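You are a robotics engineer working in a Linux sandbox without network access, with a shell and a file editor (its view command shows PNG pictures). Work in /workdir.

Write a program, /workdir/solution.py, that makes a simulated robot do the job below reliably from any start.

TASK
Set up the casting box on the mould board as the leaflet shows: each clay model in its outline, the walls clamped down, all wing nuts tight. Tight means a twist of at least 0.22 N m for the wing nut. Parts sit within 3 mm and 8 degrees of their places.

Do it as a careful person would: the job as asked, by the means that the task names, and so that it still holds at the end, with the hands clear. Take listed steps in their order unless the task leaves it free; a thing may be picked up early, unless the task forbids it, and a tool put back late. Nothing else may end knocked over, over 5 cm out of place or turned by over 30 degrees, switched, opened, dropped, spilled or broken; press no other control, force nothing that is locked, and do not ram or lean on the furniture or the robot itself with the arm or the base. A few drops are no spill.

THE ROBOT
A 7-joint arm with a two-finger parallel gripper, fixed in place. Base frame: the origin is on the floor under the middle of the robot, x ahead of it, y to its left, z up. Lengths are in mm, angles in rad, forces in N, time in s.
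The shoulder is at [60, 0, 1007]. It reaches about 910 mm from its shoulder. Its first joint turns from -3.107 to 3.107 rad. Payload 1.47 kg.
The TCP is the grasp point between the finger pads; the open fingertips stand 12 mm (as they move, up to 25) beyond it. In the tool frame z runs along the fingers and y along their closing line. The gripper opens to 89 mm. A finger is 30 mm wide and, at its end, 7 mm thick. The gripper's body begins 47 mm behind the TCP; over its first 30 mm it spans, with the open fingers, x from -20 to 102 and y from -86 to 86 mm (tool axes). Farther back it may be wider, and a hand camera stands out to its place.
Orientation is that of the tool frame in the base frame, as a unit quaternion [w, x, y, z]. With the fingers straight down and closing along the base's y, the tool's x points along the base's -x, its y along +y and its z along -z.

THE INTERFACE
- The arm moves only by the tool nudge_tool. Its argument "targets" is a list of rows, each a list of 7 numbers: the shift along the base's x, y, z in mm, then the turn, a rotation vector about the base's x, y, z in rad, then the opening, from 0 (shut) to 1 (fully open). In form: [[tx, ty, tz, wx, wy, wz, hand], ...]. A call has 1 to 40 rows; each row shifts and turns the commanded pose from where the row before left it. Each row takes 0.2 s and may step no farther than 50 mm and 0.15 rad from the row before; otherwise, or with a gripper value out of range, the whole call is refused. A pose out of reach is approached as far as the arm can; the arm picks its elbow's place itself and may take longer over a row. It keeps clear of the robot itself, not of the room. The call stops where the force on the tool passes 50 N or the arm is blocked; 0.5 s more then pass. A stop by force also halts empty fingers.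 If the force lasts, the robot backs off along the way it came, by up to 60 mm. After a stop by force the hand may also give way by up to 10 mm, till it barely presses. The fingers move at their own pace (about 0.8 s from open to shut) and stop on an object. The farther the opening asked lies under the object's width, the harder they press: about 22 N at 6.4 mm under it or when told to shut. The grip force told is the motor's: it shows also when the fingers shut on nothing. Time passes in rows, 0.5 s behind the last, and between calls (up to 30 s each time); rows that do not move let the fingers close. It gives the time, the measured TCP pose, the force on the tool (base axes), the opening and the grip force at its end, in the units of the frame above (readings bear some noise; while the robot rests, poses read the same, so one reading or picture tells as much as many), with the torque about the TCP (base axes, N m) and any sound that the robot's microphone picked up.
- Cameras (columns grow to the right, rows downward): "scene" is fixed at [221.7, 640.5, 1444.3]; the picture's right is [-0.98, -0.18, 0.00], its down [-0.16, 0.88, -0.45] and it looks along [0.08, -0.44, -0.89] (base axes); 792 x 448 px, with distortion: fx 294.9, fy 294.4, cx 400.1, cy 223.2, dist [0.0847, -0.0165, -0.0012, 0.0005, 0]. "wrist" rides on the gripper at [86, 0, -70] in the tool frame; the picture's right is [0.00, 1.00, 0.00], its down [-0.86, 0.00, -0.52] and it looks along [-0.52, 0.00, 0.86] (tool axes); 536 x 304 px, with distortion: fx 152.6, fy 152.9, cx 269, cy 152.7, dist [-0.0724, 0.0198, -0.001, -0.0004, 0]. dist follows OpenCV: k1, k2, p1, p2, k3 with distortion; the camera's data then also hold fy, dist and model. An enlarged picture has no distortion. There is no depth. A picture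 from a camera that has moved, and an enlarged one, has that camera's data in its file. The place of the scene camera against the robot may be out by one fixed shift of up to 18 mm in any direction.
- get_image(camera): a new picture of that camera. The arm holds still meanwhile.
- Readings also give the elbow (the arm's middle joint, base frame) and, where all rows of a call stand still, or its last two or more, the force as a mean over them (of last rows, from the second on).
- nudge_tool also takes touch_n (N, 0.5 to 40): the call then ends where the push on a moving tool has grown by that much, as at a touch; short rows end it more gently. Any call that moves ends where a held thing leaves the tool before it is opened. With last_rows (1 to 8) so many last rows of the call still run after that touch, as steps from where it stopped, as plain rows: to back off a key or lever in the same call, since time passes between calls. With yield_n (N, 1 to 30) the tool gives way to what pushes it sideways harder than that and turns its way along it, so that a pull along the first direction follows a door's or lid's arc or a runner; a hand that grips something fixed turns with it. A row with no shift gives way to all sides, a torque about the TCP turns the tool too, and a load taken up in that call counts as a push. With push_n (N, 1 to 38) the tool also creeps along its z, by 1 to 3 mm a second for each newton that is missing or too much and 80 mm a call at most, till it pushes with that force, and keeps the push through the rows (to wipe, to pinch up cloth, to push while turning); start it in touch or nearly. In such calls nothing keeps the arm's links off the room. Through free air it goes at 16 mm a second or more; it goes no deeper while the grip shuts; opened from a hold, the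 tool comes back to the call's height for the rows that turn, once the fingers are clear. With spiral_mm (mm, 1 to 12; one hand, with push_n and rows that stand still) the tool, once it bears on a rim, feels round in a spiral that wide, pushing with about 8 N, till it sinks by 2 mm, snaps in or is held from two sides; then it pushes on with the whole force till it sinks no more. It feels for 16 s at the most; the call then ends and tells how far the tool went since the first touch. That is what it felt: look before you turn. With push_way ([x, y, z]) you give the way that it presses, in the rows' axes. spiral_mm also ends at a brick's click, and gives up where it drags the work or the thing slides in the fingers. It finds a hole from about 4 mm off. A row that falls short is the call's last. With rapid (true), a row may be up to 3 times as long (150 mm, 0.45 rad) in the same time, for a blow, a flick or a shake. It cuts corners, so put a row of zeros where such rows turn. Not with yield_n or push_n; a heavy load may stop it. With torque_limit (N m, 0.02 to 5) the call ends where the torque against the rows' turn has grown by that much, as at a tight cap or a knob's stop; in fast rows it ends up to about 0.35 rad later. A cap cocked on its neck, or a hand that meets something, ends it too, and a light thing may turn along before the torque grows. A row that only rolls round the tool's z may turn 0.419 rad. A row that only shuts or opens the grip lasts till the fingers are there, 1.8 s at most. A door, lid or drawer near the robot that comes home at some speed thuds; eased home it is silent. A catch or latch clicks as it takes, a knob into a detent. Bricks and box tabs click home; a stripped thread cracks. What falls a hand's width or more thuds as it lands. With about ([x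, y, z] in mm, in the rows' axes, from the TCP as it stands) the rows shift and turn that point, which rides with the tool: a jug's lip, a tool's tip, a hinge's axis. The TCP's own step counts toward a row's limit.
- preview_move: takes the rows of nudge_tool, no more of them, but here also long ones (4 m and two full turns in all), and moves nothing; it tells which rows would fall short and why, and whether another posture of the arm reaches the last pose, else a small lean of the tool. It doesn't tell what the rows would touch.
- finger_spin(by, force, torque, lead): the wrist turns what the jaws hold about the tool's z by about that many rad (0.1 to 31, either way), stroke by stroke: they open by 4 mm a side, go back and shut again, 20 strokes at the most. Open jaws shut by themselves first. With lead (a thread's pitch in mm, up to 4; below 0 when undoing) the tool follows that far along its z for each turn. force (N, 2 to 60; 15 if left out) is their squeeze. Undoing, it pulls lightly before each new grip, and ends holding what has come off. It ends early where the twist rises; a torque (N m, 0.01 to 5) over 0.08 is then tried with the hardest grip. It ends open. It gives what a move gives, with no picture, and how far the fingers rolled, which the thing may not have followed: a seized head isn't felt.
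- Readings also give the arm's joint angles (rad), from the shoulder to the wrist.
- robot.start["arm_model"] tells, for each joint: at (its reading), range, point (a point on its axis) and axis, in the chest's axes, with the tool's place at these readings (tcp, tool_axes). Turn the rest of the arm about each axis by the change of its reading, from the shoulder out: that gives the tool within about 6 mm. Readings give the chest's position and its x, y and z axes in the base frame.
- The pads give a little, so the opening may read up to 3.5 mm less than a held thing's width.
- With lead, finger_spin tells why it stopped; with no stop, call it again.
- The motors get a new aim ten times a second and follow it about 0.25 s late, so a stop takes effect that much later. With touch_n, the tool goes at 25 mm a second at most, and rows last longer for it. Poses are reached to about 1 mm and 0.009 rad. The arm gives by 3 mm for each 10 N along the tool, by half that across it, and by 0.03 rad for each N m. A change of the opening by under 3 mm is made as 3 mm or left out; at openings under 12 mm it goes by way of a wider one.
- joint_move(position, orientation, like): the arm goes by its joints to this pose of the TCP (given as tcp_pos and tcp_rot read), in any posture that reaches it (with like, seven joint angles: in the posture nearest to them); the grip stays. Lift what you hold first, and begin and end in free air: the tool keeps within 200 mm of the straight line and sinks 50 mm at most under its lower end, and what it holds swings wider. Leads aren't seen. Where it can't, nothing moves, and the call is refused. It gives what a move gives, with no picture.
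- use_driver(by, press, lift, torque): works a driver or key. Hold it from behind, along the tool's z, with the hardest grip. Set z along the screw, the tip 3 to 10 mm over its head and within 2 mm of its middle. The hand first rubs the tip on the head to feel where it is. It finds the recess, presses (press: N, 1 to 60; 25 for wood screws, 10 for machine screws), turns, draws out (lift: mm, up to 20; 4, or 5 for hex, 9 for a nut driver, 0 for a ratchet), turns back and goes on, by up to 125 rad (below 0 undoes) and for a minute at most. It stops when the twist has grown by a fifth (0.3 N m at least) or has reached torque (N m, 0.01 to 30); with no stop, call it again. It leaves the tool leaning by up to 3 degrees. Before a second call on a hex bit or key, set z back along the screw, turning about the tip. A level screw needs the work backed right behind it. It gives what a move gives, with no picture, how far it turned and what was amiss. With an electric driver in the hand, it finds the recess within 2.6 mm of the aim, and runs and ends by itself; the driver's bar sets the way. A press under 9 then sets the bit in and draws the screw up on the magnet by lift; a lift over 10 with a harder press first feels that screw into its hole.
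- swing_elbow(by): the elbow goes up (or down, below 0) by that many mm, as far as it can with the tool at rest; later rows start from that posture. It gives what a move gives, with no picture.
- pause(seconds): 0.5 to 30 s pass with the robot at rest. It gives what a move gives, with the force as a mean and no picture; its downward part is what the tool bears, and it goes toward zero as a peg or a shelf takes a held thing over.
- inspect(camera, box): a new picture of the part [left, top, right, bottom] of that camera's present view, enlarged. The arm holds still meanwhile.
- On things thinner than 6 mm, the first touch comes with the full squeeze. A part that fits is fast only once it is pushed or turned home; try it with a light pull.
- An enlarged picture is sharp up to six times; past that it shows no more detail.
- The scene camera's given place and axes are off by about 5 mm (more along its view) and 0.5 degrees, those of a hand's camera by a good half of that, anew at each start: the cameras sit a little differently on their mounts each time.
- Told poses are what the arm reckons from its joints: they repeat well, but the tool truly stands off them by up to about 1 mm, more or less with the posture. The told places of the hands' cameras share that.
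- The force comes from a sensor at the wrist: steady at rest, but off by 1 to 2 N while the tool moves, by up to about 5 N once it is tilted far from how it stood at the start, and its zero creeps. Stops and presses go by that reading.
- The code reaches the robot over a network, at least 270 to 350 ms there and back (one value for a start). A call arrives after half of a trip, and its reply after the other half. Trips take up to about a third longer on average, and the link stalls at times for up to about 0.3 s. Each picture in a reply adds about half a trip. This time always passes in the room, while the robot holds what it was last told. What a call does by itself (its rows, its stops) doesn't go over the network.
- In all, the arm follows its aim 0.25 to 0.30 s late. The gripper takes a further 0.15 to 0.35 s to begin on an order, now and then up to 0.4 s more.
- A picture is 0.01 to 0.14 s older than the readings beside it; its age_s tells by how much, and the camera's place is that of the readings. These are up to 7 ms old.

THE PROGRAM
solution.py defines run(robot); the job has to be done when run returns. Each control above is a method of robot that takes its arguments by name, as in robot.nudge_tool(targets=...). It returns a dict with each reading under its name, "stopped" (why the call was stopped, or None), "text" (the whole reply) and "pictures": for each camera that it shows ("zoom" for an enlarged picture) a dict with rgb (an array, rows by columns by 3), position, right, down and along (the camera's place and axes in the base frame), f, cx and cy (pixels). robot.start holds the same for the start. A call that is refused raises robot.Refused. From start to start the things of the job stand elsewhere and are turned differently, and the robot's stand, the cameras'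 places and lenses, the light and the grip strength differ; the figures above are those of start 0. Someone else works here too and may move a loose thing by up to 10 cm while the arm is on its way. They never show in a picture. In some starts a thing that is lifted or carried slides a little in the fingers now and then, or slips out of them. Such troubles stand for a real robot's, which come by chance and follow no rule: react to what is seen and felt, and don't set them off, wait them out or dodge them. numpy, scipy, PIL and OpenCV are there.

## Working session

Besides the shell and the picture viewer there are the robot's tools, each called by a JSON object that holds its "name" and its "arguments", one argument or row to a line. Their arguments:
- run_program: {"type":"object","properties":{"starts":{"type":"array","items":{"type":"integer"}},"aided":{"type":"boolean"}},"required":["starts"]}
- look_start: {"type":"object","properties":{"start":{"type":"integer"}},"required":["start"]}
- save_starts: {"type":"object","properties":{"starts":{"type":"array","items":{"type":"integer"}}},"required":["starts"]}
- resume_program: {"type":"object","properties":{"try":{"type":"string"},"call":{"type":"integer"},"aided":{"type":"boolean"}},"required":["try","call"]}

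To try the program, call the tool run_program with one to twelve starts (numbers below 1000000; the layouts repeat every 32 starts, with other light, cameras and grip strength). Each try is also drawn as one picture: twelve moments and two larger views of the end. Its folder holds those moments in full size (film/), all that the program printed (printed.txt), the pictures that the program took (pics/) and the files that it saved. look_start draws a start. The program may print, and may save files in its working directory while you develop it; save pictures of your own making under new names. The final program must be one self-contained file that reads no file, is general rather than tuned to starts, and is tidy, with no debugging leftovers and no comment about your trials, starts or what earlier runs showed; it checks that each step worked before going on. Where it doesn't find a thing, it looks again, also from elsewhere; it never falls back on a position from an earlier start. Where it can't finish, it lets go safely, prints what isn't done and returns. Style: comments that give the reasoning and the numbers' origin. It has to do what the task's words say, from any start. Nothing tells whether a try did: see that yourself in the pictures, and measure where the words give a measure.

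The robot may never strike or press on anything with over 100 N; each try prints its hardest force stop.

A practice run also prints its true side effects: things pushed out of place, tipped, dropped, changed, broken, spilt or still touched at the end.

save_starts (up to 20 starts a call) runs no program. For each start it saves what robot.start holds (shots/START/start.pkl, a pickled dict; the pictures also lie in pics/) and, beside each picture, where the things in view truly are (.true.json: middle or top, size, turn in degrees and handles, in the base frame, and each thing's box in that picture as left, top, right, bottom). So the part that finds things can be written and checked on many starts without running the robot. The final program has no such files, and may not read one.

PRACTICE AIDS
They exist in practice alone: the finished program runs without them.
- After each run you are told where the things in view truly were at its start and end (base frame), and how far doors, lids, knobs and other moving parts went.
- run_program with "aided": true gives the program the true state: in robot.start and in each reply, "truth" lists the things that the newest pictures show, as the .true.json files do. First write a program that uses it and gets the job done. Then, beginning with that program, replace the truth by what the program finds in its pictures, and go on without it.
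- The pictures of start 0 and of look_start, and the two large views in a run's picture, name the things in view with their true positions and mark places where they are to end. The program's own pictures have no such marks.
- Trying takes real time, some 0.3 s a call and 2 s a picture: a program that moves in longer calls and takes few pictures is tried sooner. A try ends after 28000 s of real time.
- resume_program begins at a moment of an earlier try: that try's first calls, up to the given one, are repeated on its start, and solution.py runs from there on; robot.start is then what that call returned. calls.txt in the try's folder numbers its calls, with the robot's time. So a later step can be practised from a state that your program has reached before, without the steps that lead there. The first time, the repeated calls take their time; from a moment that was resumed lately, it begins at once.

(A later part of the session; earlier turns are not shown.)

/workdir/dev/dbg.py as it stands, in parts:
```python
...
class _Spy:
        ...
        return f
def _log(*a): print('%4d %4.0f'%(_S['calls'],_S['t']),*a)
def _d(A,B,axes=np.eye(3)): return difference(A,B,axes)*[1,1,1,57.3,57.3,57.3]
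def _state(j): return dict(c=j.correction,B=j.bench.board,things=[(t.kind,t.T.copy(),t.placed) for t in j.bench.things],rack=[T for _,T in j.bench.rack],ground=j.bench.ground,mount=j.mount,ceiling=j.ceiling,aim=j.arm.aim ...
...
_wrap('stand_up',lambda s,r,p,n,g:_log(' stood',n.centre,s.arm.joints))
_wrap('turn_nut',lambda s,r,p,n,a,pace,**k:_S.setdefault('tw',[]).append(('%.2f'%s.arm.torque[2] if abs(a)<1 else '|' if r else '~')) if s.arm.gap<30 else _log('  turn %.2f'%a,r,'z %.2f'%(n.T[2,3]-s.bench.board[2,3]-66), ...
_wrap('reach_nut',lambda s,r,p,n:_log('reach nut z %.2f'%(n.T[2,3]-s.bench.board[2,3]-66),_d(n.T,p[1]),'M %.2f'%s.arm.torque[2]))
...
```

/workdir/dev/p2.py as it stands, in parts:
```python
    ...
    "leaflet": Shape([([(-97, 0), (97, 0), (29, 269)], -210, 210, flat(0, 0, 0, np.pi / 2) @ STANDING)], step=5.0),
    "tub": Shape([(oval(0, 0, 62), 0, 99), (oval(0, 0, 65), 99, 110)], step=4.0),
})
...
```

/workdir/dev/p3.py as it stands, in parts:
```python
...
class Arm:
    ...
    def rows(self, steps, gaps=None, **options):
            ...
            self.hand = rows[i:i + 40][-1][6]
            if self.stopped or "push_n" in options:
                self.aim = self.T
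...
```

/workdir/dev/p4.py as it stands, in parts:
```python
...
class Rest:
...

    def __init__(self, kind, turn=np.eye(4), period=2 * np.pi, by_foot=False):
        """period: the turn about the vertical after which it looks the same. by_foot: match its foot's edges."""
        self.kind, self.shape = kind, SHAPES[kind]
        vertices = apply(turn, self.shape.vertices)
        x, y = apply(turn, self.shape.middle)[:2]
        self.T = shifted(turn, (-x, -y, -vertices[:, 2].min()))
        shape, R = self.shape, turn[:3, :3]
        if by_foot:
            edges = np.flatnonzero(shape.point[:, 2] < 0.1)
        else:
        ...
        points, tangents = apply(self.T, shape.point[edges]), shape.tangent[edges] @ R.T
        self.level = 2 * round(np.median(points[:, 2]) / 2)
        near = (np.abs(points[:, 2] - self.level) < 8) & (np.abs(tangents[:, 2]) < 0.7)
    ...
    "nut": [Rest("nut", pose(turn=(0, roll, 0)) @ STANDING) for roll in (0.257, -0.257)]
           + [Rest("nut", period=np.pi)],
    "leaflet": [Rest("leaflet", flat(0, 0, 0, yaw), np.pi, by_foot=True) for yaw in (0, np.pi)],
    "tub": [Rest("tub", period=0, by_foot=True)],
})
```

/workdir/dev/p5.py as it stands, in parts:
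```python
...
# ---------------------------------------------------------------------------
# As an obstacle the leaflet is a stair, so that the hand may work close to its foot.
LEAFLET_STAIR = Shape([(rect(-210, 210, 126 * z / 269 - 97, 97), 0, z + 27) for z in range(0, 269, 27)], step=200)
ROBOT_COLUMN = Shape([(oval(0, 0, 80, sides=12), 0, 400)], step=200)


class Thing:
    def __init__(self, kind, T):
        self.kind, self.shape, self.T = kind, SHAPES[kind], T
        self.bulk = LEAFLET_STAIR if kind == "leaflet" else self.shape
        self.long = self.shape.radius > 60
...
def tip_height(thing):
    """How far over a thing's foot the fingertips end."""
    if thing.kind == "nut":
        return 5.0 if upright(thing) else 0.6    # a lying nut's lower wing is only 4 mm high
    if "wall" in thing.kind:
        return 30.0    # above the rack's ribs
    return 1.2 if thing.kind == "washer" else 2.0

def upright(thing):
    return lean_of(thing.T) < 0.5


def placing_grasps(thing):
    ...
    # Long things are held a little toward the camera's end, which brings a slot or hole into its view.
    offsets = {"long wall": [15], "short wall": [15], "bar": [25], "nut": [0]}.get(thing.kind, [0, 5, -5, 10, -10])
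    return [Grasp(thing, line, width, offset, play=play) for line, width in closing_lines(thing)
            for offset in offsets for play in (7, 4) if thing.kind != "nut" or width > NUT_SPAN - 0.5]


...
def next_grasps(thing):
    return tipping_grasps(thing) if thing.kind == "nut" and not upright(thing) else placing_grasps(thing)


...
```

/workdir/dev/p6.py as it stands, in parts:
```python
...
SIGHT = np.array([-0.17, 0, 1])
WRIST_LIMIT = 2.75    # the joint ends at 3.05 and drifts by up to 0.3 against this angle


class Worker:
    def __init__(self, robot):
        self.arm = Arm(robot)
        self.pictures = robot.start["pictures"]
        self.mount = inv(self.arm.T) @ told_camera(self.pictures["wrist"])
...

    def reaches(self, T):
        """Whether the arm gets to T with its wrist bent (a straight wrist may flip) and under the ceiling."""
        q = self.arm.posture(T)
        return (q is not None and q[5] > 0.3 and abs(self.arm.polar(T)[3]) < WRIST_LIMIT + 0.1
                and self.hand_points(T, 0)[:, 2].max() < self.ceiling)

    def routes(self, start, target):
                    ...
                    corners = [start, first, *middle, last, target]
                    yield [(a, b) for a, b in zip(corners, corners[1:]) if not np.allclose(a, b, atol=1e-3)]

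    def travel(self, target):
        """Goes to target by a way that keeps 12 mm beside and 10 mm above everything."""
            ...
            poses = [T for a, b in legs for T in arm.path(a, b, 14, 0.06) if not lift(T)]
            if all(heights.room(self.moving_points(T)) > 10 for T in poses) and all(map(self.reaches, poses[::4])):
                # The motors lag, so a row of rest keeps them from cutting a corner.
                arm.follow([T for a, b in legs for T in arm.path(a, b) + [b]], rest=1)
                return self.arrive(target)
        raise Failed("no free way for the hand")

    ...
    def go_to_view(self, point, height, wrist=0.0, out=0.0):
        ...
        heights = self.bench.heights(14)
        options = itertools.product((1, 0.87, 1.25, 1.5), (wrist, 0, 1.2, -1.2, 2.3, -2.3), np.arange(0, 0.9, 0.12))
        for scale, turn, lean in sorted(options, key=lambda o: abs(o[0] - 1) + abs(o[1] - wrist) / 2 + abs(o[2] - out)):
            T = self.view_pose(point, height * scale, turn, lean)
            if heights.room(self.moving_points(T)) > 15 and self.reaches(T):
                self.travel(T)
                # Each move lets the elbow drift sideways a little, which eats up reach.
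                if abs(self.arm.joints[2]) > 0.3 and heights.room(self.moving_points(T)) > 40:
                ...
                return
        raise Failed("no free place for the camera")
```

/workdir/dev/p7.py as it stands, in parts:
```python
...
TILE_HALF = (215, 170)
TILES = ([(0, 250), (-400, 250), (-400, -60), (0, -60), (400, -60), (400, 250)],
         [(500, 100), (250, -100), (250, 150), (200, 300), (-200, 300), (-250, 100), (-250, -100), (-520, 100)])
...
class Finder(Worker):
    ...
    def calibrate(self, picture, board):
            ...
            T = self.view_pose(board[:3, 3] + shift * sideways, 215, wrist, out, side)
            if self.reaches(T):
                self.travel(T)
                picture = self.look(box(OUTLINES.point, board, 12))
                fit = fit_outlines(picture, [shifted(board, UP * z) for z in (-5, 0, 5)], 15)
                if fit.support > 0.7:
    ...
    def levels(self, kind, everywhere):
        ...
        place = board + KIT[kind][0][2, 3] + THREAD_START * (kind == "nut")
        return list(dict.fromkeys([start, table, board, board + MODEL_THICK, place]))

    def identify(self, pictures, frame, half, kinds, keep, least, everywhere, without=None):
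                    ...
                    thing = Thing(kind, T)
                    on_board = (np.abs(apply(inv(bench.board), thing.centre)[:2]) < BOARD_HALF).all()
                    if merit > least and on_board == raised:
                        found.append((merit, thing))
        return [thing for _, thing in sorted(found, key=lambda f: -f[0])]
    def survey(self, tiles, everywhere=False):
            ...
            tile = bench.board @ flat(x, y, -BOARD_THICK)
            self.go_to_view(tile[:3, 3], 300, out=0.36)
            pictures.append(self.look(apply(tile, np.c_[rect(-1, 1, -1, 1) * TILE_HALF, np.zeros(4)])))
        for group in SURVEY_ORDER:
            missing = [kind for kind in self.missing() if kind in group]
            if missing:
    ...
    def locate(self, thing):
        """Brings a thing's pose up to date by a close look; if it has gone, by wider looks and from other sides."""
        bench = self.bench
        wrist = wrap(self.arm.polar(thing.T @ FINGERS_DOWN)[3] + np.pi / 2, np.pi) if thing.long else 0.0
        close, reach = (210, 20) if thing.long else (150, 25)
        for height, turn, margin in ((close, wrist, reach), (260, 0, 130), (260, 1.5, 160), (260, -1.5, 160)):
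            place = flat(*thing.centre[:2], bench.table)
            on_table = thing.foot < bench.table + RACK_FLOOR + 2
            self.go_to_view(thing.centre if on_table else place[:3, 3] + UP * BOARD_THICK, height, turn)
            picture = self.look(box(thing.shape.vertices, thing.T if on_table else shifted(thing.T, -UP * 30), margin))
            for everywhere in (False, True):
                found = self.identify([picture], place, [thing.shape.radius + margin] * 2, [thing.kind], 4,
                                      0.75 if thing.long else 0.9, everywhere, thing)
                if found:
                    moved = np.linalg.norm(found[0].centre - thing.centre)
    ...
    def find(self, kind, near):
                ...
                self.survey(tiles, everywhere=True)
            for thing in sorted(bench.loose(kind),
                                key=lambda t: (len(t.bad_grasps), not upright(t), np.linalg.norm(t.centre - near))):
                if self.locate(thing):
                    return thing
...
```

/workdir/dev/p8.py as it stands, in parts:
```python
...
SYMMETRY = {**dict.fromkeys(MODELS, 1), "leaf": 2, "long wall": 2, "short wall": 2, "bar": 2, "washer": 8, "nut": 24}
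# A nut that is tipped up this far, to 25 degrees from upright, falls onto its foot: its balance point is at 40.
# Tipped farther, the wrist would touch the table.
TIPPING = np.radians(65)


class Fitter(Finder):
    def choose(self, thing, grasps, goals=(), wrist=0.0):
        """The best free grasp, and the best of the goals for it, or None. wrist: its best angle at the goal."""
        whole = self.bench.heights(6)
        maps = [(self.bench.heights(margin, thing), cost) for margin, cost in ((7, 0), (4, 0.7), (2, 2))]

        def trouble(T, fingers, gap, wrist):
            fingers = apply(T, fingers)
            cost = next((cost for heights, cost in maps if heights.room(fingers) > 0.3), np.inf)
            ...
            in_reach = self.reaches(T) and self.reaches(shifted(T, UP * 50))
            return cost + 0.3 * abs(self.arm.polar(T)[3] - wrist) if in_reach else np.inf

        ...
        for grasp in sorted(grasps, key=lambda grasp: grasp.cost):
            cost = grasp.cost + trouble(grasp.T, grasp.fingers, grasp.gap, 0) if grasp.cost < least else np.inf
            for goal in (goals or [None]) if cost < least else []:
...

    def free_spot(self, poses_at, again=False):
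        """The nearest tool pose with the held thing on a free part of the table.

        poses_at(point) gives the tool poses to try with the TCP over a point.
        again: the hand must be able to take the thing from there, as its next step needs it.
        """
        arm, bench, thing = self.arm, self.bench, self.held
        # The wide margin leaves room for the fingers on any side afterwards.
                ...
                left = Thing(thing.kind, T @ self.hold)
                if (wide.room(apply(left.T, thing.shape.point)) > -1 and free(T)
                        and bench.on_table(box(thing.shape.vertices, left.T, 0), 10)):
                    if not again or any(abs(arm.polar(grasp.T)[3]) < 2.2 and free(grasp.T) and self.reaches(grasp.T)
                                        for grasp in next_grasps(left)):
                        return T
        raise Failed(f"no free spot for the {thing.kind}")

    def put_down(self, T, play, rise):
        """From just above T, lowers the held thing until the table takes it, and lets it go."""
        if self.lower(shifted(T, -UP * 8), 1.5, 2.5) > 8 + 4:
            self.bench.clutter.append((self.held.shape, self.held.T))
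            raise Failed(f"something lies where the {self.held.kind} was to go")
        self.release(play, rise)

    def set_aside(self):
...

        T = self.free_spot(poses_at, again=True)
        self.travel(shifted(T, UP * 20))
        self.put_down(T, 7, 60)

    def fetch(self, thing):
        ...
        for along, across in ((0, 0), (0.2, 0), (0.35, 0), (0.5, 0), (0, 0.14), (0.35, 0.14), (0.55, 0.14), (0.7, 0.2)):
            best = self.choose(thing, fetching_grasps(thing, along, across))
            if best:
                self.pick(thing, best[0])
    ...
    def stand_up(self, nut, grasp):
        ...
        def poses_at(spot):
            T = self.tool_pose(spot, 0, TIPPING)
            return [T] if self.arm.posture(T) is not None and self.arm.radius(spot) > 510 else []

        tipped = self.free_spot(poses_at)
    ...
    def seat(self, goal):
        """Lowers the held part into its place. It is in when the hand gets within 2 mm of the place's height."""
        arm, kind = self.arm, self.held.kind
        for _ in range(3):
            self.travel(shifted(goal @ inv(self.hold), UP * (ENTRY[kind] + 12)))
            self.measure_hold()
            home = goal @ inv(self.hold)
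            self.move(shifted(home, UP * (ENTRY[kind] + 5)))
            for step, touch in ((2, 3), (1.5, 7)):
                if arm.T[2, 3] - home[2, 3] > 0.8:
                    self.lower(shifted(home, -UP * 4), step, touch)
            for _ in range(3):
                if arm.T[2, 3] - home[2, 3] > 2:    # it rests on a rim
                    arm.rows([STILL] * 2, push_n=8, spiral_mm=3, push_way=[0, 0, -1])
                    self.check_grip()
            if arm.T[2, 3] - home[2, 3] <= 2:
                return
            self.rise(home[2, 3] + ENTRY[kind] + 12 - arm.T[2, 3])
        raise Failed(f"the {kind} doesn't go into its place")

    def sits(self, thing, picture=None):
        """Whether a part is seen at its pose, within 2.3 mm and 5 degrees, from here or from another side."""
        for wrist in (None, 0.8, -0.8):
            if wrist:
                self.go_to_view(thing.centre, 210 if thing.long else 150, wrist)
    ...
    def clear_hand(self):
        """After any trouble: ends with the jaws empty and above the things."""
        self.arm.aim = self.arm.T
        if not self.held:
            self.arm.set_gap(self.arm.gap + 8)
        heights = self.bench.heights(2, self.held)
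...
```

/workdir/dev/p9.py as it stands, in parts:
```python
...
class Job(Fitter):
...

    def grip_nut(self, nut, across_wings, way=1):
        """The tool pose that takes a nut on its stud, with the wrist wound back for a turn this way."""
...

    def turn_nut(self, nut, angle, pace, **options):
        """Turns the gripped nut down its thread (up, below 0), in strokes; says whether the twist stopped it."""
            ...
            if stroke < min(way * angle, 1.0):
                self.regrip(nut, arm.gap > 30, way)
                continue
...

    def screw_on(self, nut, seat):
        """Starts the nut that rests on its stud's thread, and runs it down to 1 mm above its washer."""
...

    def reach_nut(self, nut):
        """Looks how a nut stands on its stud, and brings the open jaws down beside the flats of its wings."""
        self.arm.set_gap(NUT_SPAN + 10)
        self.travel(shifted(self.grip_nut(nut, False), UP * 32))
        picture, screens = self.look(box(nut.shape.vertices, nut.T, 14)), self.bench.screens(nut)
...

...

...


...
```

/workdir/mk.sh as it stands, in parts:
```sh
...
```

```bash
cd /workdir && mkdir -p dev/v1 && cp dev/p[0-9].py dev/v1/ && python3 - <<'E'
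def sub(f,*pairs):
    s=open(f'dev/{f}.py').read()
    for a,b in zip(pairs[::2],pairs[1::2]):
        assert s.count(a)==1,(f,a,s.count(a));s=s.replace(a,b)
    open(f'dev/{f}.py','w').write(s)
sub('p2','(oval(0, 0, 62), 0, 99), (oval(0, 0, 65), 99, 110)','(oval(0, 0, 62), 0, 102), (oval(0, 0, 66.5), 102, 113)')
sub('p3','if self.stopped or "push_n" in options:','if self.stopped:')
sub('p4','''    def __init__(self, kind, turn=np.eye(4), period=2 * np.pi, by_foot=False):
        """period: the turn about the vertical after which it looks the same. by_foot: match its foot's edges."""
        self.kind, self.shape = kind, SHAPES[kind]
        vertices = apply(turn, self.shape.vertices)
        x, y = apply(turn, self.shape.middle)[:2]
        self.T = shifted(turn, (-x, -y, -vertices[:, 2].min()))
        shape, R = self.shape, turn[:3, :3]
        if by_foot:
''','''    def __init__(self, kind, turn=np.eye(4), period=2 * np.pi, level=None):
        """period: the turn about the vertical after which it looks the same.

        level: the height of the edges to match, if it isn't that of most edges that show from above.
        """
        shape, R = SHAPES[kind], turn[:3, :3]
        x, y, _ = apply(turn, shape.middle)
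        self.T = shifted(turn, (-x, -y, -apply(turn, shape.vertices)[:, 2].min()))
        if level == 0:
''','self.level = 2 * round(np.median(points[:, 2]) / 2)','self.level = 2 * round(np.median(points[:, 2]) / 2) if level is None else level',
'[Rest("nut", period=np.pi)],','[Rest("nut", period=np.pi, level=16)],    # midway between the tops of hub and wings',
'np.pi, by_foot=True)','np.pi, level=0)','period=0, by_foot=True)','period=0, level=0)')
sub('p5','''# As an obstacle the leaflet is a stair, so that the hand may work close to its foot.
LEAFLET_STAIR = Shape([(rect(-210, 210, 126 * z / 269 - 97, 97), 0, z + 27) for z in range(0, 269, 27)], step=200)
''','''# As an obstacle the leaflet is a stair, so that the hand may work close to its foot.
# The tub is given 12 mm more: it is seen from afar, and is as high as the hand's wide parts.
BULKS = {
    "leaflet": Shape([(rect(-210, 210, 126 * z / 269 - 97, 97), 0, z + 27) for z in range(0, 269, 27)], step=200),
    "tub": Shape([(oval(0, 0, 78.5), 0, 125)], step=200),
}
''','self.bulk = LEAFLET_STAIR if kind == "leaflet" else self.shape','self.bulk = BULKS.get(kind, self.shape)',
'return 5.0 if upright(thing) else 0.6','return 3.0 if upright(thing) else 0.6',
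'''def upright(thing):
    return lean_of(thing.T) < 0.5
''','''def upright(thing):
    return lean_of(thing.T) < 0.7    # a nut's balance point, on the rim of its foot, is at 40 degrees
''',
'''    offsets = {"long wall": [15], "short wall": [15], "bar": [25], "nut": [0]}.get(thing.kind, [0, 5, -5, 10, -10])
    return [Grasp(thing, line, width, offset, play=play) for line, width in closing_lines(thing)
            for offset in offsets for play in (7, 4) if thing.kind != "nut" or width > NUT_SPAN - 0.5]
''','''    offsets = {"long wall": [15], "short wall": [15], "bar": [25]}.get(thing.kind, [0, 5, -5, 10, -10])
    return [Grasp(thing, line, width, offset, play=play) for line, width in closing_lines(thing)
            for offset in offsets for play in (7, 4)]


def hub_grasps(nut):
    """Grasps across a standing nut's hub, with its wings between the fingers: so it can't twist out of them."""
    return [Grasp(nut, flat(*nut.T[:2, 3], nut.foot, yaw_of(nut.T) + half), 2 * NUT_HUB, play=play)
            for half in (0, np.pi) for play in (7, 4)]
''',
'''    return tipping_grasps(thing) if thing.kind == "nut" and not upright(thing) else placing_grasps(thing)
''','''    if thing.kind == "nut":
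        return hub_grasps(thing) if upright(thing) else tipping_grasps(thing)
    return placing_grasps(thing)
''')
sub('p6','''    def reaches(self, T):
        """Whether the arm gets to T with its wrist bent (a straight wrist may flip) and under the ceiling."""
        q = self.arm.posture(T)
        return (q is not None and q[5] > 0.3 and abs(self.arm.polar(T)[3]) < WRIST_LIMIT + 0.1
                and self.hand_points(T, 0)[:, 2].max() < self.ceiling)
''','''    def reaches(self, T, in_passing=False):
        """Whether the arm gets to T with its wrist bent (a straight wrist may flip) and under the ceiling.

        Poses in passing have looser limits, so that there is a way between any two that are within the strict ones.
        """
        q, slack = self.arm.posture(T), float(in_passing)
        return (q is not None and q[5] > 0.33 - 0.13 * slack
                and abs(self.arm.polar(T)[3]) < WRIST_LIMIT + 0.1 + 0.05 * slack
                and self.hand_points(T, 0)[:, 2].max() < self.ceiling + 20 * slack)
''',
'''                    yield [(a, b) for a, b in zip(corners, corners[1:]) if not np.allclose(a, b, atol=1e-3)]
''','''                    yield [(a, b) for a, b in zip(corners, corners[1:]) if not np.allclose(a, b, atol=1e-3)]
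        yield [(start, target)]
''',
'''            if all(heights.room(self.moving_points(T)) > 10 for T in poses) and all(map(self.reaches, poses[::4])):
''','''            if (all(heights.room(self.moving_points(T)) > 10 for T in poses)
                    and all(self.reaches(T, in_passing=True) for T in poses[::4])):
''','raise Failed("no free way for the hand")','raise NoWay("there is no free way for the hand")',
'''WRIST_LIMIT = 2.75    # the joint ends at 3.05 and drifts by up to 0.3 against this angle

''','''WRIST_LIMIT = 2.75    # the joint ends at 3.05 and drifts by up to 0.3 against this angle


class NoWay(Failed):
    """A move wasn't begun."""

''',
'''        if self.held:
            self.held.T = self.arm.T @ self.hold
            if self.arm.stopped and "force" not in self.arm.stopped:
                self.arm.set_gap(0)    # gives empty fingers the time to shut
            if self.arm.gap < self.width - 6:
                lost, self.held = self.held, None
                raise Failed(f"the {lost.kind} slipped out of the fingers")
''','''        arm, thing = self.arm, self.held
        if not thing:
            return
        thing.T = arm.T @ self.hold
        if arm.stopped and "force" not in arm.stopped:
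            arm.set_gap(0)    # gives empty fingers the time to shut
        if arm.gap < 2.5:    # less than a nut's wing, the thinnest thing here
            fall = self.bench.heights(1, thing).room(apply(thing.T, thing.shape.vertices))
            self.held, thing.T = None, shifted(thing.T, -UP * max(fall, 0))
            raise Failed(f"the {thing.kind} slipped out of the fingers")
        if arm.gap < self.width - 6:
            self.width = arm.gap
            raise Failed(f"the {thing.kind} has turned in the fingers")
''',
'''        options = itertools.product((1, 0.87, 1.25, 1.5), (wrist, 0, 1.2, -1.2, 2.3, -2.3), np.arange(0, 0.9, 0.12))
        for scale, turn, lean in sorted(options, key=lambda o: abs(o[0] - 1) + abs(o[1] - wrist) / 2 + abs(o[2] - out)):
            T = self.view_pose(point, height * scale, turn, lean)
            if heights.room(self.moving_points(T)) > 15 and self.reaches(T):
                self.travel(T)
''','''        options = sorted(itertools.product((1, 0.87, 0.75, 1.25, 1.5), {wrist, 0, 1.2, -1.2, 2.3, -2.3},
                                           np.arange(0, 0.9, 0.12)),
                         key=lambda o: abs(o[0] - 1) + abs(o[1] - wrist) / 2 + abs(o[2] - out))
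        poses = (self.view_pose(point, height * scale, turn, lean) for scale, turn, lean in options)
        free = (T for T in poses if heights.room(self.moving_points(T)) > 15 and self.reaches(T))
        for T in itertools.islice(free, 6):
            with contextlib.suppress(NoWay):
                self.travel(T)
''','raise Failed("no free place for the camera")','raise NoWay("there is no free place for the camera")')
sub('p7','''            if self.reaches(T):
                self.travel(T)
                picture = self.look(box(OUTLINES.point, board, 12))
''','''            if not self.reaches(T):
                continue
            with contextlib.suppress(NoWay):
                self.travel(T)
                picture = self.look(box(OUTLINES.point, board, 12))
''',
'(400, -60), (400, 250)],','(400, -60), (400, 280)],',
'[start, table, board, board + MODEL_THICK, place]','[start, table, board, place]',
'''                    on_board = (np.abs(apply(inv(bench.board), thing.centre)[:2]) < BOARD_HALF).all()
                    if merit > least and on_board == raised:
''','''                    spot = apply(inv(bench.board), thing.centre)[:2]
                    on_board = (np.abs(spot) < BOARD_HALF).all()
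                    # Above the board, only a stud holds a small thing up.
                    upheld = (level <= bench.board[2, 3] or thing.long
                              or np.linalg.norm(spot - STUDS, axis=1).min() < 4)
                    # The tub's outline is so plain that a part of it is enough.
                    if merit > (0.6 if kind == "tub" else least) and on_board == raised and upheld:
''',
'''            self.go_to_view(tile[:3, 3], 300, out=0.36)
            pictures.append(self.look(apply(tile, np.c_[rect(-1, 1, -1, 1) * TILE_HALF, np.zeros(4)])))
        for group in SURVEY_ORDER:
''','''            with contextlib.suppress(NoWay):
                self.go_to_view(tile[:3, 3], 300, out=0.36)
                pictures.append(self.look(apply(tile, np.c_[rect(-1, 1, -1, 1) * TILE_HALF, np.zeros(4)])))
        if not pictures:
            raise Failed("the camera can't be brought over the table")
        for group in SURVEY_ORDER:
''',
'''            place = flat(*thing.centre[:2], bench.table)
            on_table = thing.foot < bench.table + RACK_FLOOR + 2
            self.go_to_view(thing.centre if on_table else place[:3, 3] + UP * BOARD_THICK, height, turn)
            picture = self.look(box(thing.shape.vertices, thing.T if on_table else shifted(thing.T, -UP * 30), margin))
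            for everywhere in (False, True):
                found = self.identify([picture], place, [thing.shape.radius + margin] * 2, [thing.kind], 4,
                                      0.75 if thing.long else 0.9, everywhere, thing)
''','''            self.go_to_view(thing.centre, height, turn)
            picture = self.look(box(thing.shape.vertices, thing.T, margin))
            for everywhere in (False, True):
                found = self.identify([picture], flat(*thing.centre), [thing.shape.radius + margin] * 2, [thing.kind],
                                      4, 0.75 if thing.long else 0.9, everywhere, thing)
''','''        """Brings a thing's pose up to date by a close look; if it has gone, by wider looks and from other sides."""
        bench = self.bench
''','''        """Brings a thing's pose up to date by a close look; if it has gone, by wider looks and from other sides."""
''',
'''            for thing in sorted(bench.loose(kind),
                                key=lambda t: (len(t.bad_grasps), not upright(t), np.linalg.norm(t.centre - near))):
''','''            # What has been missed twice waits until its fellows are out of the way.
            for thing in sorted(bench.loose(kind), key=lambda t: (len(t.bad_grasps) // 2, not upright(t),
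                                                                  np.linalg.norm(t.centre - near))):
''')
sub('p8','''# A nut that is tipped up this far, to 25 degrees from upright, falls onto its foot: its balance point is at 40.
# Tipped farther, the wrist would touch the table.
TIPPING = np.radians(65)
''','''# A nut that is tipped up this far, to about 30 degrees from upright, falls onto its foot.
# Tipped farther, the wrist would touch the table.
TIPPINGS = np.radians((65, 62, 59))
''',
'''    def free_spot(self, poses_at, again=False):
        """The nearest tool pose with the held thing on a free part of the table.

        poses_at(point) gives the tool poses to try with the TCP over a point.
        again: the hand must be able to take the thing from there, as its next step needs it.
        """
''','''    def free_spot(self, poses_at):
        """The nearest tool pose that leaves the held thing on a free part of the table, ready for its next grasp.

        poses_at(point) gives the tool poses to try with the TCP over a point.
        """
''',
'''                if (wide.room(apply(left.T, thing.shape.point)) > -1 and free(T)
                        and bench.on_table(box(thing.shape.vertices, left.T, 0), 10)):
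                    if not again or any(abs(arm.polar(grasp.T)[3]) < 2.2 and free(grasp.T) and self.reaches(grasp.T)
                                        for grasp in next_grasps(left)):
                        return T
        raise Failed(f"no free spot for the {thing.kind}")
''','''                if (wide.room(apply(left.T, thing.shape.point)) > -1 and free(T)
                        and bench.on_table(box(thing.shape.vertices, left.T, 0), 10)
                        and any(abs(arm.polar(grasp.T)[3]) < 2.2 and free(grasp.T) and self.reaches(grasp.T)
                                for grasp in next_grasps(left))):
                    return T
        raise Failed(f"there is no free spot for the {thing.kind}")
''',
'''        if self.lower(shifted(T, -UP * 8), 1.5, 2.5) > 8 + 4:
            self.bench.clutter.append((self.held.shape, self.held.T))
            raise Failed(f"something lies where the {self.held.kind} was to go")
''','''        early = self.lower(shifted(T, -UP * 25), 1.5, 2.5) - 25
        if early > 4:    # either something lies there, or the thing hangs lower than thought: another spot will tell
            self.bench.clutter.append((self.held.shape, self.held.T))
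            self.hold = inv(self.arm.T) @ shifted(self.held.T, -UP * early)
            raise Failed(f"the {self.held.kind} touched down too early")
''',
'''        T = self.free_spot(poses_at, again=True)
        self.travel(shifted(T, UP * 20))
''','''        T = self.free_spot(poses_at)
        self.travel(shifted(T, UP * 25))
''',
'''            best = self.choose(thing, fetching_grasps(thing, along, across))
''','''            if across and "wall" in thing.kind:    # the jaws would tilt it, and it would topple when let go
                break
            best = self.choose(thing, fetching_grasps(thing, along, across))
''',
'''            T = self.tool_pose(spot, 0, TIPPING)
            return [T] if self.arm.posture(T) is not None and self.arm.radius(spot) > 510 else []
''','''            poses = [self.tool_pose(spot, 0, angle) for angle in TIPPINGS] if self.arm.radius(spot) > 510 else []
            return [T for T in poses if self.arm.posture(T) is not None]    # nearer in, the elbow would fold up
''',
'''        """Lowers the held part into its place. It is in when the hand gets within 2 mm of the place's height."""
        arm, kind = self.arm, self.held.kind
        for _ in range(3):
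            self.travel(shifted(goal @ inv(self.hold), UP * (ENTRY[kind] + 12)))
            self.measure_hold()
            home = goal @ inv(self.hold)
            self.move(shifted(home, UP * (ENTRY[kind] + 5)))
            for step, touch in ((2, 3), (1.5, 7)):
                if arm.T[2, 3] - home[2, 3] > 0.8:
                    self.lower(shifted(home, -UP * 4), step, touch)
            for _ in range(3):
                if arm.T[2, 3] - home[2, 3] > 2:    # it rests on a rim
                    arm.rows([STILL] * 2, push_n=8, spiral_mm=3, push_way=[0, 0, -1])
                    self.check_grip()
            if arm.T[2, 3] - home[2, 3] <= 2:
                return
            self.rise(home[2, 3] + ENTRY[kind] + 12 - arm.T[2, 3])
''','''        """Lowers the held part into its place. It is in when the hand gets within 2 mm of the place's height.

        The fits leave under 1 mm of play, about what the arm is out by. So a part that lands on a rim is
        lifted and tried 0.9 to 1.7 mm aside, each time in a new direction (by the golden angle, 2.4 rad).
        """
        arm, kind = self.arm, self.held.kind
        for attempt in range(3):
            self.travel(shifted(goal @ inv(self.hold), UP * (ENTRY[kind] + 12)))
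            self.measure_hold()
            height = ENTRY[kind] + 5
            for probe in range(7):
                radius, angle = 0.9 * probe ** 0.35, 2.4 * (probe + 7 * attempt) - 0.8
                home = goal @ flat(radius * np.cos(angle), radius * np.sin(angle), 0) @ inv(self.hold)
                self.move(shifted(home, UP * height))
                for step, touch in ((2, 3), (1.5, 7)):
                    if height > 0.8:
                        height = self.lower(shifted(home, -UP * 4), step, touch) - 4
                if height <= 2:
                    return
                self.rise(3)
                height += 3
            self.rise(max(0, ENTRY[kind] + 12 - height))
''',
'''        self.arm.aim = self.arm.T
        if not self.held:
''','''        if not self.held:
''')
s=open('dev/p9.py').read()
a=s.index('    def grip_nut');b=s.index('    def turn_nut')
s=s[:a]+'''    def grip_nut(self, nut, way=1):
        """The tool pose that takes a nut on its stud by the hub, with the wrist wound back for a turn this way."""
        return min((grasp.T for grasp in hub_grasps(nut)),
                   key=lambda T: (way * self.arm.polar(T)[3] + WRIST_LIMIT) % (2 * np.pi))

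    def regrip(self, nut, way=1):
        """Opens past the wings, winds the wrist back and shuts again."""
        arm, T = self.arm, self.grip_nut(nut, way)
        back = arm.polar(arm.aim)[3] - arm.polar(T)[3]
        count = int(abs(back) / 0.4) + 1    # a row that only rolls may turn 0.419 rad
        steps = [STILL, difference(T @ flat(0, 0, 0, back), arm.aim, np.eye(3))]
        steps += [np.r_[0, 0, 0, 0, 0, back / count]] * count + [STILL] * 2
        arm.rows(steps + [STILL] * 2, [NUT_SPAN + 10] * len(steps) + [0] * 2)
        if arm.stopped or abs(arm.gap - 2 * NUT_HUB) > 4:
            raise Failed("the jaws didn't get hold of a nut on its stud")
        self.hold = inv(T) @ nut.T

'''+s[b:]
a=s.index('    def screw_on');b=s.index('    def reach_nut')
s=s[:a]+s[b:]
open('dev/p9.py','w').write(s)
sub('p9','self.regrip(nut, arm.gap > 30, way)','self.regrip(nut, way)',
'shifted(self.grip_nut(nut, False), UP * 32)','shifted(self.grip_nut(nut), UP * 32)',
'self.lower(self.grip_nut(nut, False), 4, 4)','self.lower(self.grip_nut(nut), 4, 4)',
'''    def tighten(self, place''','''    def screw_on(self, place):
        """Starts a nut that rests on its stud's thread, and runs it down to 1 mm above its washer."""
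        arm, nut, seat = self.arm, self.bench.part_at("nut", place), (self.bench.board @ place)[2, 3]
        self.reach_nut(nut)
        self.regrip(nut)
        # How far the hand is over the nut's foot, erring toward a nut that is lower than thought.
        over = arm.T[2, 3] - min(nut.T[2, 3], seat + THREAD_START)
        for _ in range(4):
            # The arm gives by 2.5 mm under 5 N: so much it presses while turning, and then pulls.
            arm.move(shifted(arm.aim, -UP * 2.5))
            self.turn_nut(nut, 4.8, 0.14, torque_limit=SNUG)
            low = arm.T[2, 3]
            arm.move(shifted(arm.aim, UP * 5.5))
            caught = arm.T[2, 3] - low < 1.5
            arm.move(shifted(arm.aim, UP * (low - arm.aim[2, 3])))
            nut.T[2, 3] = (arm.aim @ self.hold)[2, 3]
            if caught:
                self.turn_nut(nut, max(0, low - over - seat - 1) / PITCH * 2 * np.pi, 0.4, torque_limit=SNUG)
                self.release(8)
                return True
        raise Failed("a nut doesn't take the thread")

    def tighten(self, place''',
'''        self.regrip(nut, False)
        for _ in range(40):
''','''        self.regrip(nut)
        for _ in range(120):    # the bar gives: the last 0.3 N m may take 2 rad
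''',
'''        lying = kind == "nut" and not upright(thing)
        best = self.choose(thing, next_grasps(thing), () if lying else goals, -WRIST_LIMIT * (kind == "nut"))
''','''        if kind == "nut" and np.linalg.norm(thing.T[:3, 3] - entry[:3, 3]) < 5:    # it has dropped onto its stud
            thing.T, thing.placed = flat(*entry[:3, 3], yaw_of(thing.T)), True
            return True
        lying = kind == "nut" and not upright(thing)
        best = self.choose(thing, next_grasps(thing), () if lying else goals)
''',
'''            if kind == "nut":
                self.screw_on(thing, goal)
            self.release(rise=100 if thing.long else 60)
            if not thing.placed and not self.sits(thing):
''','''            self.release(rise=100 if thing.long else 60)
            if not self.sits(thing):
''',
'''                self.persist(self.install, kind, place)
''','''                self.persist(self.install, kind, place)
                if kind == "nut":
                    self.persist(self.screw_on, place)
''',
'''            left = [f"a {kind}" for kind, places in KIT.items() for place in places
                    if not self.bench.part_at(kind, place)] + ["tightening the nuts"] * (not self.clamped)
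''','''            counts = {kind: sum(not self.bench.part_at(kind, place) for place in KIT[kind]) for kind in KIT}
            left = [f"placing {count} x {kind}" for kind, count in counts.items() if count]
            left += ["tightening the nuts"] * (not self.clamped)
''')
sub('p8','''    def choose(self, thing, grasps, goals=(), wrist=0.0):
        """The best free grasp, and the best of the goals for it, or None. wrist: its best angle at the goal."""
''','''    def choose(self, thing, grasps, goals=()):
        """The best free grasp, and the best of the goals for it, or None."""
''','def trouble(T, fingers, gap, wrist):','def trouble(T, fingers, gap):','abs(self.arm.polar(T)[3] - wrist) if','abs(self.arm.polar(T)[3]) if',
'trouble(grasp.T, grasp.fingers, grasp.gap, 0)','trouble(grasp.T, grasp.fingers, grasp.gap)','fingers, gap, wrist)\n                if total','fingers, gap)\n                if total')
sub('dbg',"def _log(*a): print('%4d %4.0f'%(_S['calls'],_S['t']),*a)","def _log(*a):\n    with open('log.txt','a') as f: print('%4d %4.0f'%(_S['calls'],_S['t']),*a,file=f)",
"""_wrap('turn_nut',lambda s,r,p,n,a,pace,**k:_S.setdefault('tw',[]).append(('%.2f'%s.arm.torque[2] if abs(a)<1 else '|' if r else '~')) if s.arm.gap<30 else""",
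"""_wrap('screw_on',lambda s,r,p,pl:(_log('== screwed'),_S['states'].update({_S['calls']:_state(s)})))
_wrap('turn_nut',lambda s,r,p,n,a,pace,**k:_S.setdefault('tw',[]).append(('%.2f'%s.arm.torque[2] if abs(a)<1 else '|' if r else '~')) if k.get('torque_limit')!=SNUG else""")
E
sh mk.sh dbg
```

```text
(no output)
```

```bash
cd /workdir && python3 - <<'E'
s=open('dev/p9.py').read()
a=s.index('        self.reach_nut(nut)\n        self.regrip(nut)\n        # How far');b=s.index('    def tighten')
s=s[:a]+'''        self.reach_nut(nut)
        nut.T[2, 3] = min(nut.T[2, 3], seat + THREAD_START)
        for _ in range(6):
            self.regrip(nut)
            # The arm gives by 2.5 mm under 5 N: so much it presses while turning, and then pulls.
            arm.move(shifted(arm.aim, -UP * 2.5))
            self.turn_nut(nut, WRIST_LIMIT - arm.polar(arm.aim)[3], 0.14, torque_limit=SNUG)
            low = arm.T[2, 3]
            arm.move(shifted(arm.aim, UP * 5.5))
            caught = arm.T[2, 3] - low < 1.5
            arm.move(shifted(arm.aim, UP * (low - arm.aim[2, 3])))
            nut.T[2, 3] = (arm.aim @ self.hold)[2, 3]
            if caught:
                self.turn_nut(nut, max(0, nut.T[2, 3] - seat - 1) / PITCH * 2 * np.pi, 0.4, torque_limit=SNUG)
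                self.release(8)
                return True
        raise Failed("a nut doesn't take the thread")

'''+s[b:]
open('dev/p9.py','w').write(s)
E
cat > dev/fake.py <<'E'
"""python3 dev/fake.py a b : planning only, with a perfect robot, on mixed layouts"""
from tr import *
LAY=[]
for f in sorted(glob.glob('runs/*/trace.pkl')):
    if os.path.basename(os.path.dirname(f))>='016':
        st=pickle.load(open(f,'rb'))['states'].get('survey')
        if st and len(st['things'])>=21:
            th=[(k,inv(st['B'])@T) for k,T,_ in st['things']]
            if not any(k=='tub' for k,_ in th): th.append(('tub',flat(401,379,-18)))
            LAY.append((f.split('/')[1],th,[inv(st['B'])@T for T in st['rack']]))
BO=pickle.load(open('dev/boards.pkl','rb'))
class FArm(Arm):
    want=None;n=0
    def call(s,c,**k):
        s.stopped=None
        if c=='joint_move': return
        T=s.aim
        for r in k['targets']:
            assert np.linalg.norm(r[:3])<=50 and np.linalg.norm(r[3:6])<=(0.419 if np.linalg.norm(r[3:5])<1e-3 and np.linalg.norm(r[:3])<2 else 0.15),r
            T=stepped(T,np.array(r[:6]),np.eye(3));s.n+=1
        s.T=T;s.gap=max(r[6]*FULL_GAP,s.want if r[6]==0 else 0)
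class FJob(Job):
    def __init__(s,r):
        Job.__init__(s,r);s.arm=FArm(r);s.arm.joints[2]=0;s.log=[]
    def look(s,p): return None
    def locate(s,t):
        wrist = wrap(s.arm.polar(t.T @ FINGERS_DOWN)[3] + np.pi / 2, np.pi) if t.long else 0.0
        s.go_to_view(t.centre,210 if t.long else 150,wrist);return True
    def pick(s,t,g): s.arm.want=g.width;Job.pick(s,t,g)
    def set_aside(s): s.log.append('aside '+s.held.kind);Job.set_aside(s)
    def measure_hold(s): pass
    def sits(s,*a): return True
    def lower(s,T,step,touch):
        up={2.5:25,3:4,7:4}.get(touch,0);return Job.lower(s,shifted(T,UP*up),step,touch)+up
    def screw_on(s,p):
        nut=s.bench.part_at('nut',p);s.arm.want=16;s.arm.set_gap(52);s.travel(shifted(s.grip_nut(nut),UP*32));s.lower(s.grip_nut(nut),4,4);s.regrip(nut);s.turn_nut(nut,33,.4);s.release(8);return True
    def tighten(s,p,*a):
        nut=s.bench.part_at('nut',p);s.arm.set_gap(52);s.travel(shifted(s.grip_nut(nut),UP*32));s.lower(s.grip_nut(nut),4,4);s.regrip(nut);s.turn_nut(nut,1,.4);s.release(8);return True
import builtins
for i in range(*map(int,sys.argv[1:3])):
    n=i%20;name,th,rack=LAY[(i*7+i//20)%len(LAY)]
    class R: pass
    r=R();r.start=pickle.load(open(f'shots/{n}/start.pkl','rb'));r.Refused=KeyError
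    j=FJob(r);B=BO[n];B=B if isinstance(B,np.ndarray) else B[-1];yaw=yaw_of(B)
    if np.cos(yaw+1.18)<0: yaw+=np.pi
    B=flat(*B[:2,3],758,yaw);j.bench=Bench(B,j.arm.shoulder);t0=time.time()
    try:
        j.arm.T=j.arm.aim=j.view_pose(B[:3,3],215,0,-.15 if j.reaches(j.view_pose(B[:3,3],215,0,-.15)) else 0)
        for x,y in TILES[0]+TILES[1]:
            try: j.go_to_view((B@flat(x,y,-18))[:3,3],300,out=.36)
            except NoWay: j.log.append(f'tile {x} {y}')
        for k,T in th: j.bench.add(Thing(k,B@T))
        j.bench.rack=[(RACK,B@T) for T in rack]
        j.assemble(MODELS);j.persist(j.review_models);j.assemble(KIT);j.clamp();j.persist(j.review_models);res='ok'
    except Failed as e: res='FAILED '+str(e)+str([(t.kind,round(j.arm.radius(t.centre))) for t in j.bench.loose()][:4])
    print(i,n,name,res,j.log,'rows',j.arm.n,'%.0fs'%(time.time()-t0),flush=True)
E
python3 -c "
import pickle;b=pickle.load(open('dev/boards.pkl','rb'));print(type(b),len(b),b[0] if isinstance(b,list) else list(b.items())[0])"
(timeout 550 python3 dev/fake.py 0 10 > /tmp/f0.txt 2>&1 &) ; timeout 550 python3 dev/fake.py 10 20 > /tmp/f1.txt 2>&1; sleep 5; cat /tmp/f0.txt /tmp/f1.txt | uniq -c | cut -c1-220
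```

```text
<class 'dict'> 20 (0, (array([[-7.1933980e-01, -6.9465837e-01,  0.0000000e+00,  4.5200000e+02],
       [ 6.9465837e-01, -7.1933980e-01,  0.0000000e+00,  3.0790000e+02],
       [ 0.0000000e+00,  0.0000000e+00,  1.0000000e+00,  7.5800000e+02],
       [ 0.0000000e+00,  0.0000000e+00,  0.0000000e+00,  1.0000000e+00]]), array([ 6.0000e+01, -1.0000e-01,  1.0069e+03])))
      1 Traceback (most recent call last):
      1   File "/workdir/dev/fake.py", line 44, in <module>
      1     j=FJob(r);B=BO[n];B=B if isinstance(B,np.ndarray) else B[-1];yaw=yaw_of(B)
      1                                                                      ~~~~~~^^^
      1   File "/workdir/dev/p1.py", line 41, in yaw_of
      1     return np.arctan2(T[1, 0], T[0, 0])
      1                       ~^^^^^^
      1 IndexError: too many indices for array: array is 1-dimensional, but 2 were indexed
      1 Traceback (most recent call last):
      1   File "/workdir/dev/fake.py", line 44, in <module>
      1     j=FJob(r);B=BO[n];B=B if isinstance(B,np.ndarray) else B[-1];yaw=yaw_of(B)
      1                                                                      ~~~~~~^^^
      1   File "/workdir/dev/p1.py", line 41, in yaw_of
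      1     return np.arctan2(T[1, 0], T[0, 0])
      1                       ~^^^^^^
      1 IndexError: too many indices for array: array is 1-dimensional, but 2 were indexed
```

```bash
cd /workdir && sed -i 's/B=BO\[n\];B=B if isinstance(B,np.ndarray) else B\[-1\];/B=BO[n][0];/' dev/fake.py && export OMP_NUM_THREADS=1 OPENBLAS_NUM_THREADS=1 && (timeout 560 python3 dev/fake.py 0 10 > /tmp/f0.txt 2>&1 &) ; OMP_NUM_THREADS=1 OPENBLAS_NUM_THREADS=1 timeout 560 python3 dev/fake.py 10 20 > /tmp/f1.txt 2>&1; sleep 10; cat /tmp/f0.txt /tmp/f1.txt | uniq -c | cut -c1-220
```

```text
      1 0 0 017_start0 ok ['aside leaf', 'aside bar', 'aside washer', 'aside nut', 'aside nut'] rows 4537 36s
      1 1 1 021_start8 ok ['aside owl', 'aside leaf', 'aside bar', 'aside washer', 'aside nut'] rows 4576 39s
      1 2 2 021_start7 ok ['aside washer', 'aside nut', 'aside nut'] rows 4313 35s
      1 3 3 021_start6 ok ['aside owl', 'aside nut', 'aside nut'] rows 4353 25s
     12 Trying again: the nut can't be taken where it lies.
      1 4 4 021_start5 FAILED the nut can't be taken where it lies[('nut', 185)] ['aside nut', 'aside nut'] rows 3437 23s
      1 5 5 021_start4 ok ['aside heart', 'aside nut'] rows 4386 26s
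      1 6 6 021_start2 ok ['aside bar', 'aside bar', 'aside nut', 'aside nut'] rows 4431 20s
      1 10 10 021_start7 ok ['aside nut', 'aside nut'] rows 4314 23s
      1 11 11 021_start6 ok ['aside bar', 'aside bar', 'aside nut', 'aside nut'] rows 4450 21s
      1 12 12 021_start5 FAILED a part can't be brought to where the hand can take it[('bar', 874), ('nut', 320), ('nut', 319), ('nut', 667)] ['aside washer', 'aside washer', 'aside washer', 'aside washer', 'aside washer
      1 13 13 021_start4 ok ['aside heart', 'aside nut'] rows 4336 19s
      1 14 14 021_start2 ok ['aside heart', 'aside bar', 'aside washer', 'aside nut', 'aside nut'] rows 4501 28s
      1 15 15 021_start1 ok [] rows 4179 14s
      1 16 16 017_start0 ok ['aside leaf', 'aside washer', 'aside nut'] rows 4366 34s
      1 17 17 021_start8 FAILED a part can't be brought to where the hand can take it[('long wall', 375), ('long wall', 419), ('short wall', 290), ('short wall', 333)] ['aside owl', 'aside owl', 'aside owl', 'aside owl',
      1 18 18 021_start7 ok ['aside washer', 'aside washer', 'aside nut', 'aside nut'] rows 4454 24s
      1 19 19 021_start6 ok ['aside nut', 'aside nut', 'aside nut'] rows 4433 19s
```

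```bash
cd /workdir && grep -h '^1[27] ' /tmp/f1.txt | sed 's/aside //g' | cut -c1-600; export OMP_NUM_THREADS=1; timeout 100 python3 -X faulthandler -c "
import faulthandler,sys;faulthandler.dump_traceback_later(60,exit=True);sys.argv=['x','7','8'];sys.path.insert(0,'dev');exec(open('dev/fake.py').read())" 2>&1 | tail -22 | cut -c1-150; python3 - <<'E'
import pickle,numpy as np
b=pickle.load(open('dev/boards.pkl','rb'))
print([(n,np.round(v[0][:2,3]).tolist(),round(np.degrees(np.arctan2(v[0][1,0],v[0][0,0]))%180-180),round(pickle.load(open(f'shots/{n}/start.pkl','rb'))['pictures']['scene']['position'][2])) for n,v in b.items()])
E
```

```text
12 12 021_start5 FAILED a part can't be brought to where the hand can take it[('bar', 874), ('nut', 320), ('nut', 319), ('nut', 667)] ['washer', 'washer', 'washer', 'washer', 'washer', 'washer', 'washer', 'washer', 'washer', 'washer', 'washer', 'washer'] rows 2274 39s
17 17 021_start8 FAILED a part can't be brought to where the hand can take it[('long wall', 375), ('long wall', 419), ('short wall', 290), ('short wall', 333)] ['owl', 'owl', 'owl', 'owl', 'owl', 'owl', 'owl', 'owl', 'owl', 'owl', 'owl', 'owl'] rows 873 6s
7 7 021_start1 ok ['aside bear', 'aside heart', 'aside washer'] rows 4334 49s
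[(0, [452.0, 308.0], -44, 1444), (1, [356.0, 364.0], -44, 1444), (2, [412.0, 344.0], -44, 1444), (3, [416.0, 276.0], -44, 1287), (4, [388.0, 60.0], -88, 1445), (5, [424.0, -44.0], -88, 1452), (6, [544.0, 72.0], -92, 1290), (7, [432.0, 320.0], -44, 1288), (8, [316.0, 360.0], -44, 1443), (9, [388.0, 36.0], -92, 1289), (10, [456.0, 0.0], -88, 1446), (11, [308.0, 468.0], -44, 1445), (12, [540.0, 100.0], -92, 1452), (13, [296.0, 388.0], -44, 1284), (14, [416.0, 344.0], -44, 1285), (15, [440.0, -100.0], -92, 1288), (16, [432.0, 260.0], -44, 1444), (17, [492.0, -148.0], -88, 1289), (18, [380.0, 256.0], -88, 1445), (19, [440.0, -56.0], -88, 1447)]
```

```bash
cd /workdir && cat > dev/t_a.py <<'E'
import sys;sys.argv=['x','0','0'];sys.path.insert(0,'dev');exec(open('dev/fake.py').read())
n=17;name,th,rack=LAY[(17*7)%len(LAY)]
class R: pass
r=R();r.start=pickle.load(open(f'shots/{n}/start.pkl','rb'));r.Refused=KeyError
j=FJob(r);B=BO[n][0];yaw=yaw_of(B)
if np.cos(yaw+1.18)<0: yaw+=np.pi
B=flat(*B[:2,3],758,yaw);j.bench=b=Bench(B,j.arm.shoulder)
for k,T in th: b.add(Thing(k,B@T))
owl=b.loose('owl')[0];goal=B@KIT['owl'][0]
print(j.arm.radius(owl.centre))
seen=set()
for g in placing_grasps(owl):
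    T=goal@inv(g.hold);key=round(j.arm.polar(T)[3],1)
    if key in seen: continue
    seen.add(key)
    print('w %.1f'%g.width,'goal wrist',key,j.reaches(T),j.reaches(shifted(T,UP*50)),[round(b.heights(m,owl).room(apply(T,np.vstack([finger_points(round(g.width)),finger_points(round(g.width+8))]))),1) for m in (7,4,2)],'hand %.0f'%b.heights(6).room(j.hand_points(T,g.width+8)))
print([(t.kind,apply(inv(B),t.centre).round()) for t in b.things if t.kind=='leaflet'])
E
python3 dev/t_a.py
```

```text
698.8621748284907
w 34.0 goal wrist 2.9 False False [np.float64(1.9), np.float64(1.9), np.float64(1.9)] hand 33
w 34.0 goal wrist -0.2 True True [np.float64(1.9), np.float64(1.9), np.float64(1.9)] hand 33
[('leaflet', array([ -1., 354., 116.]))]
```

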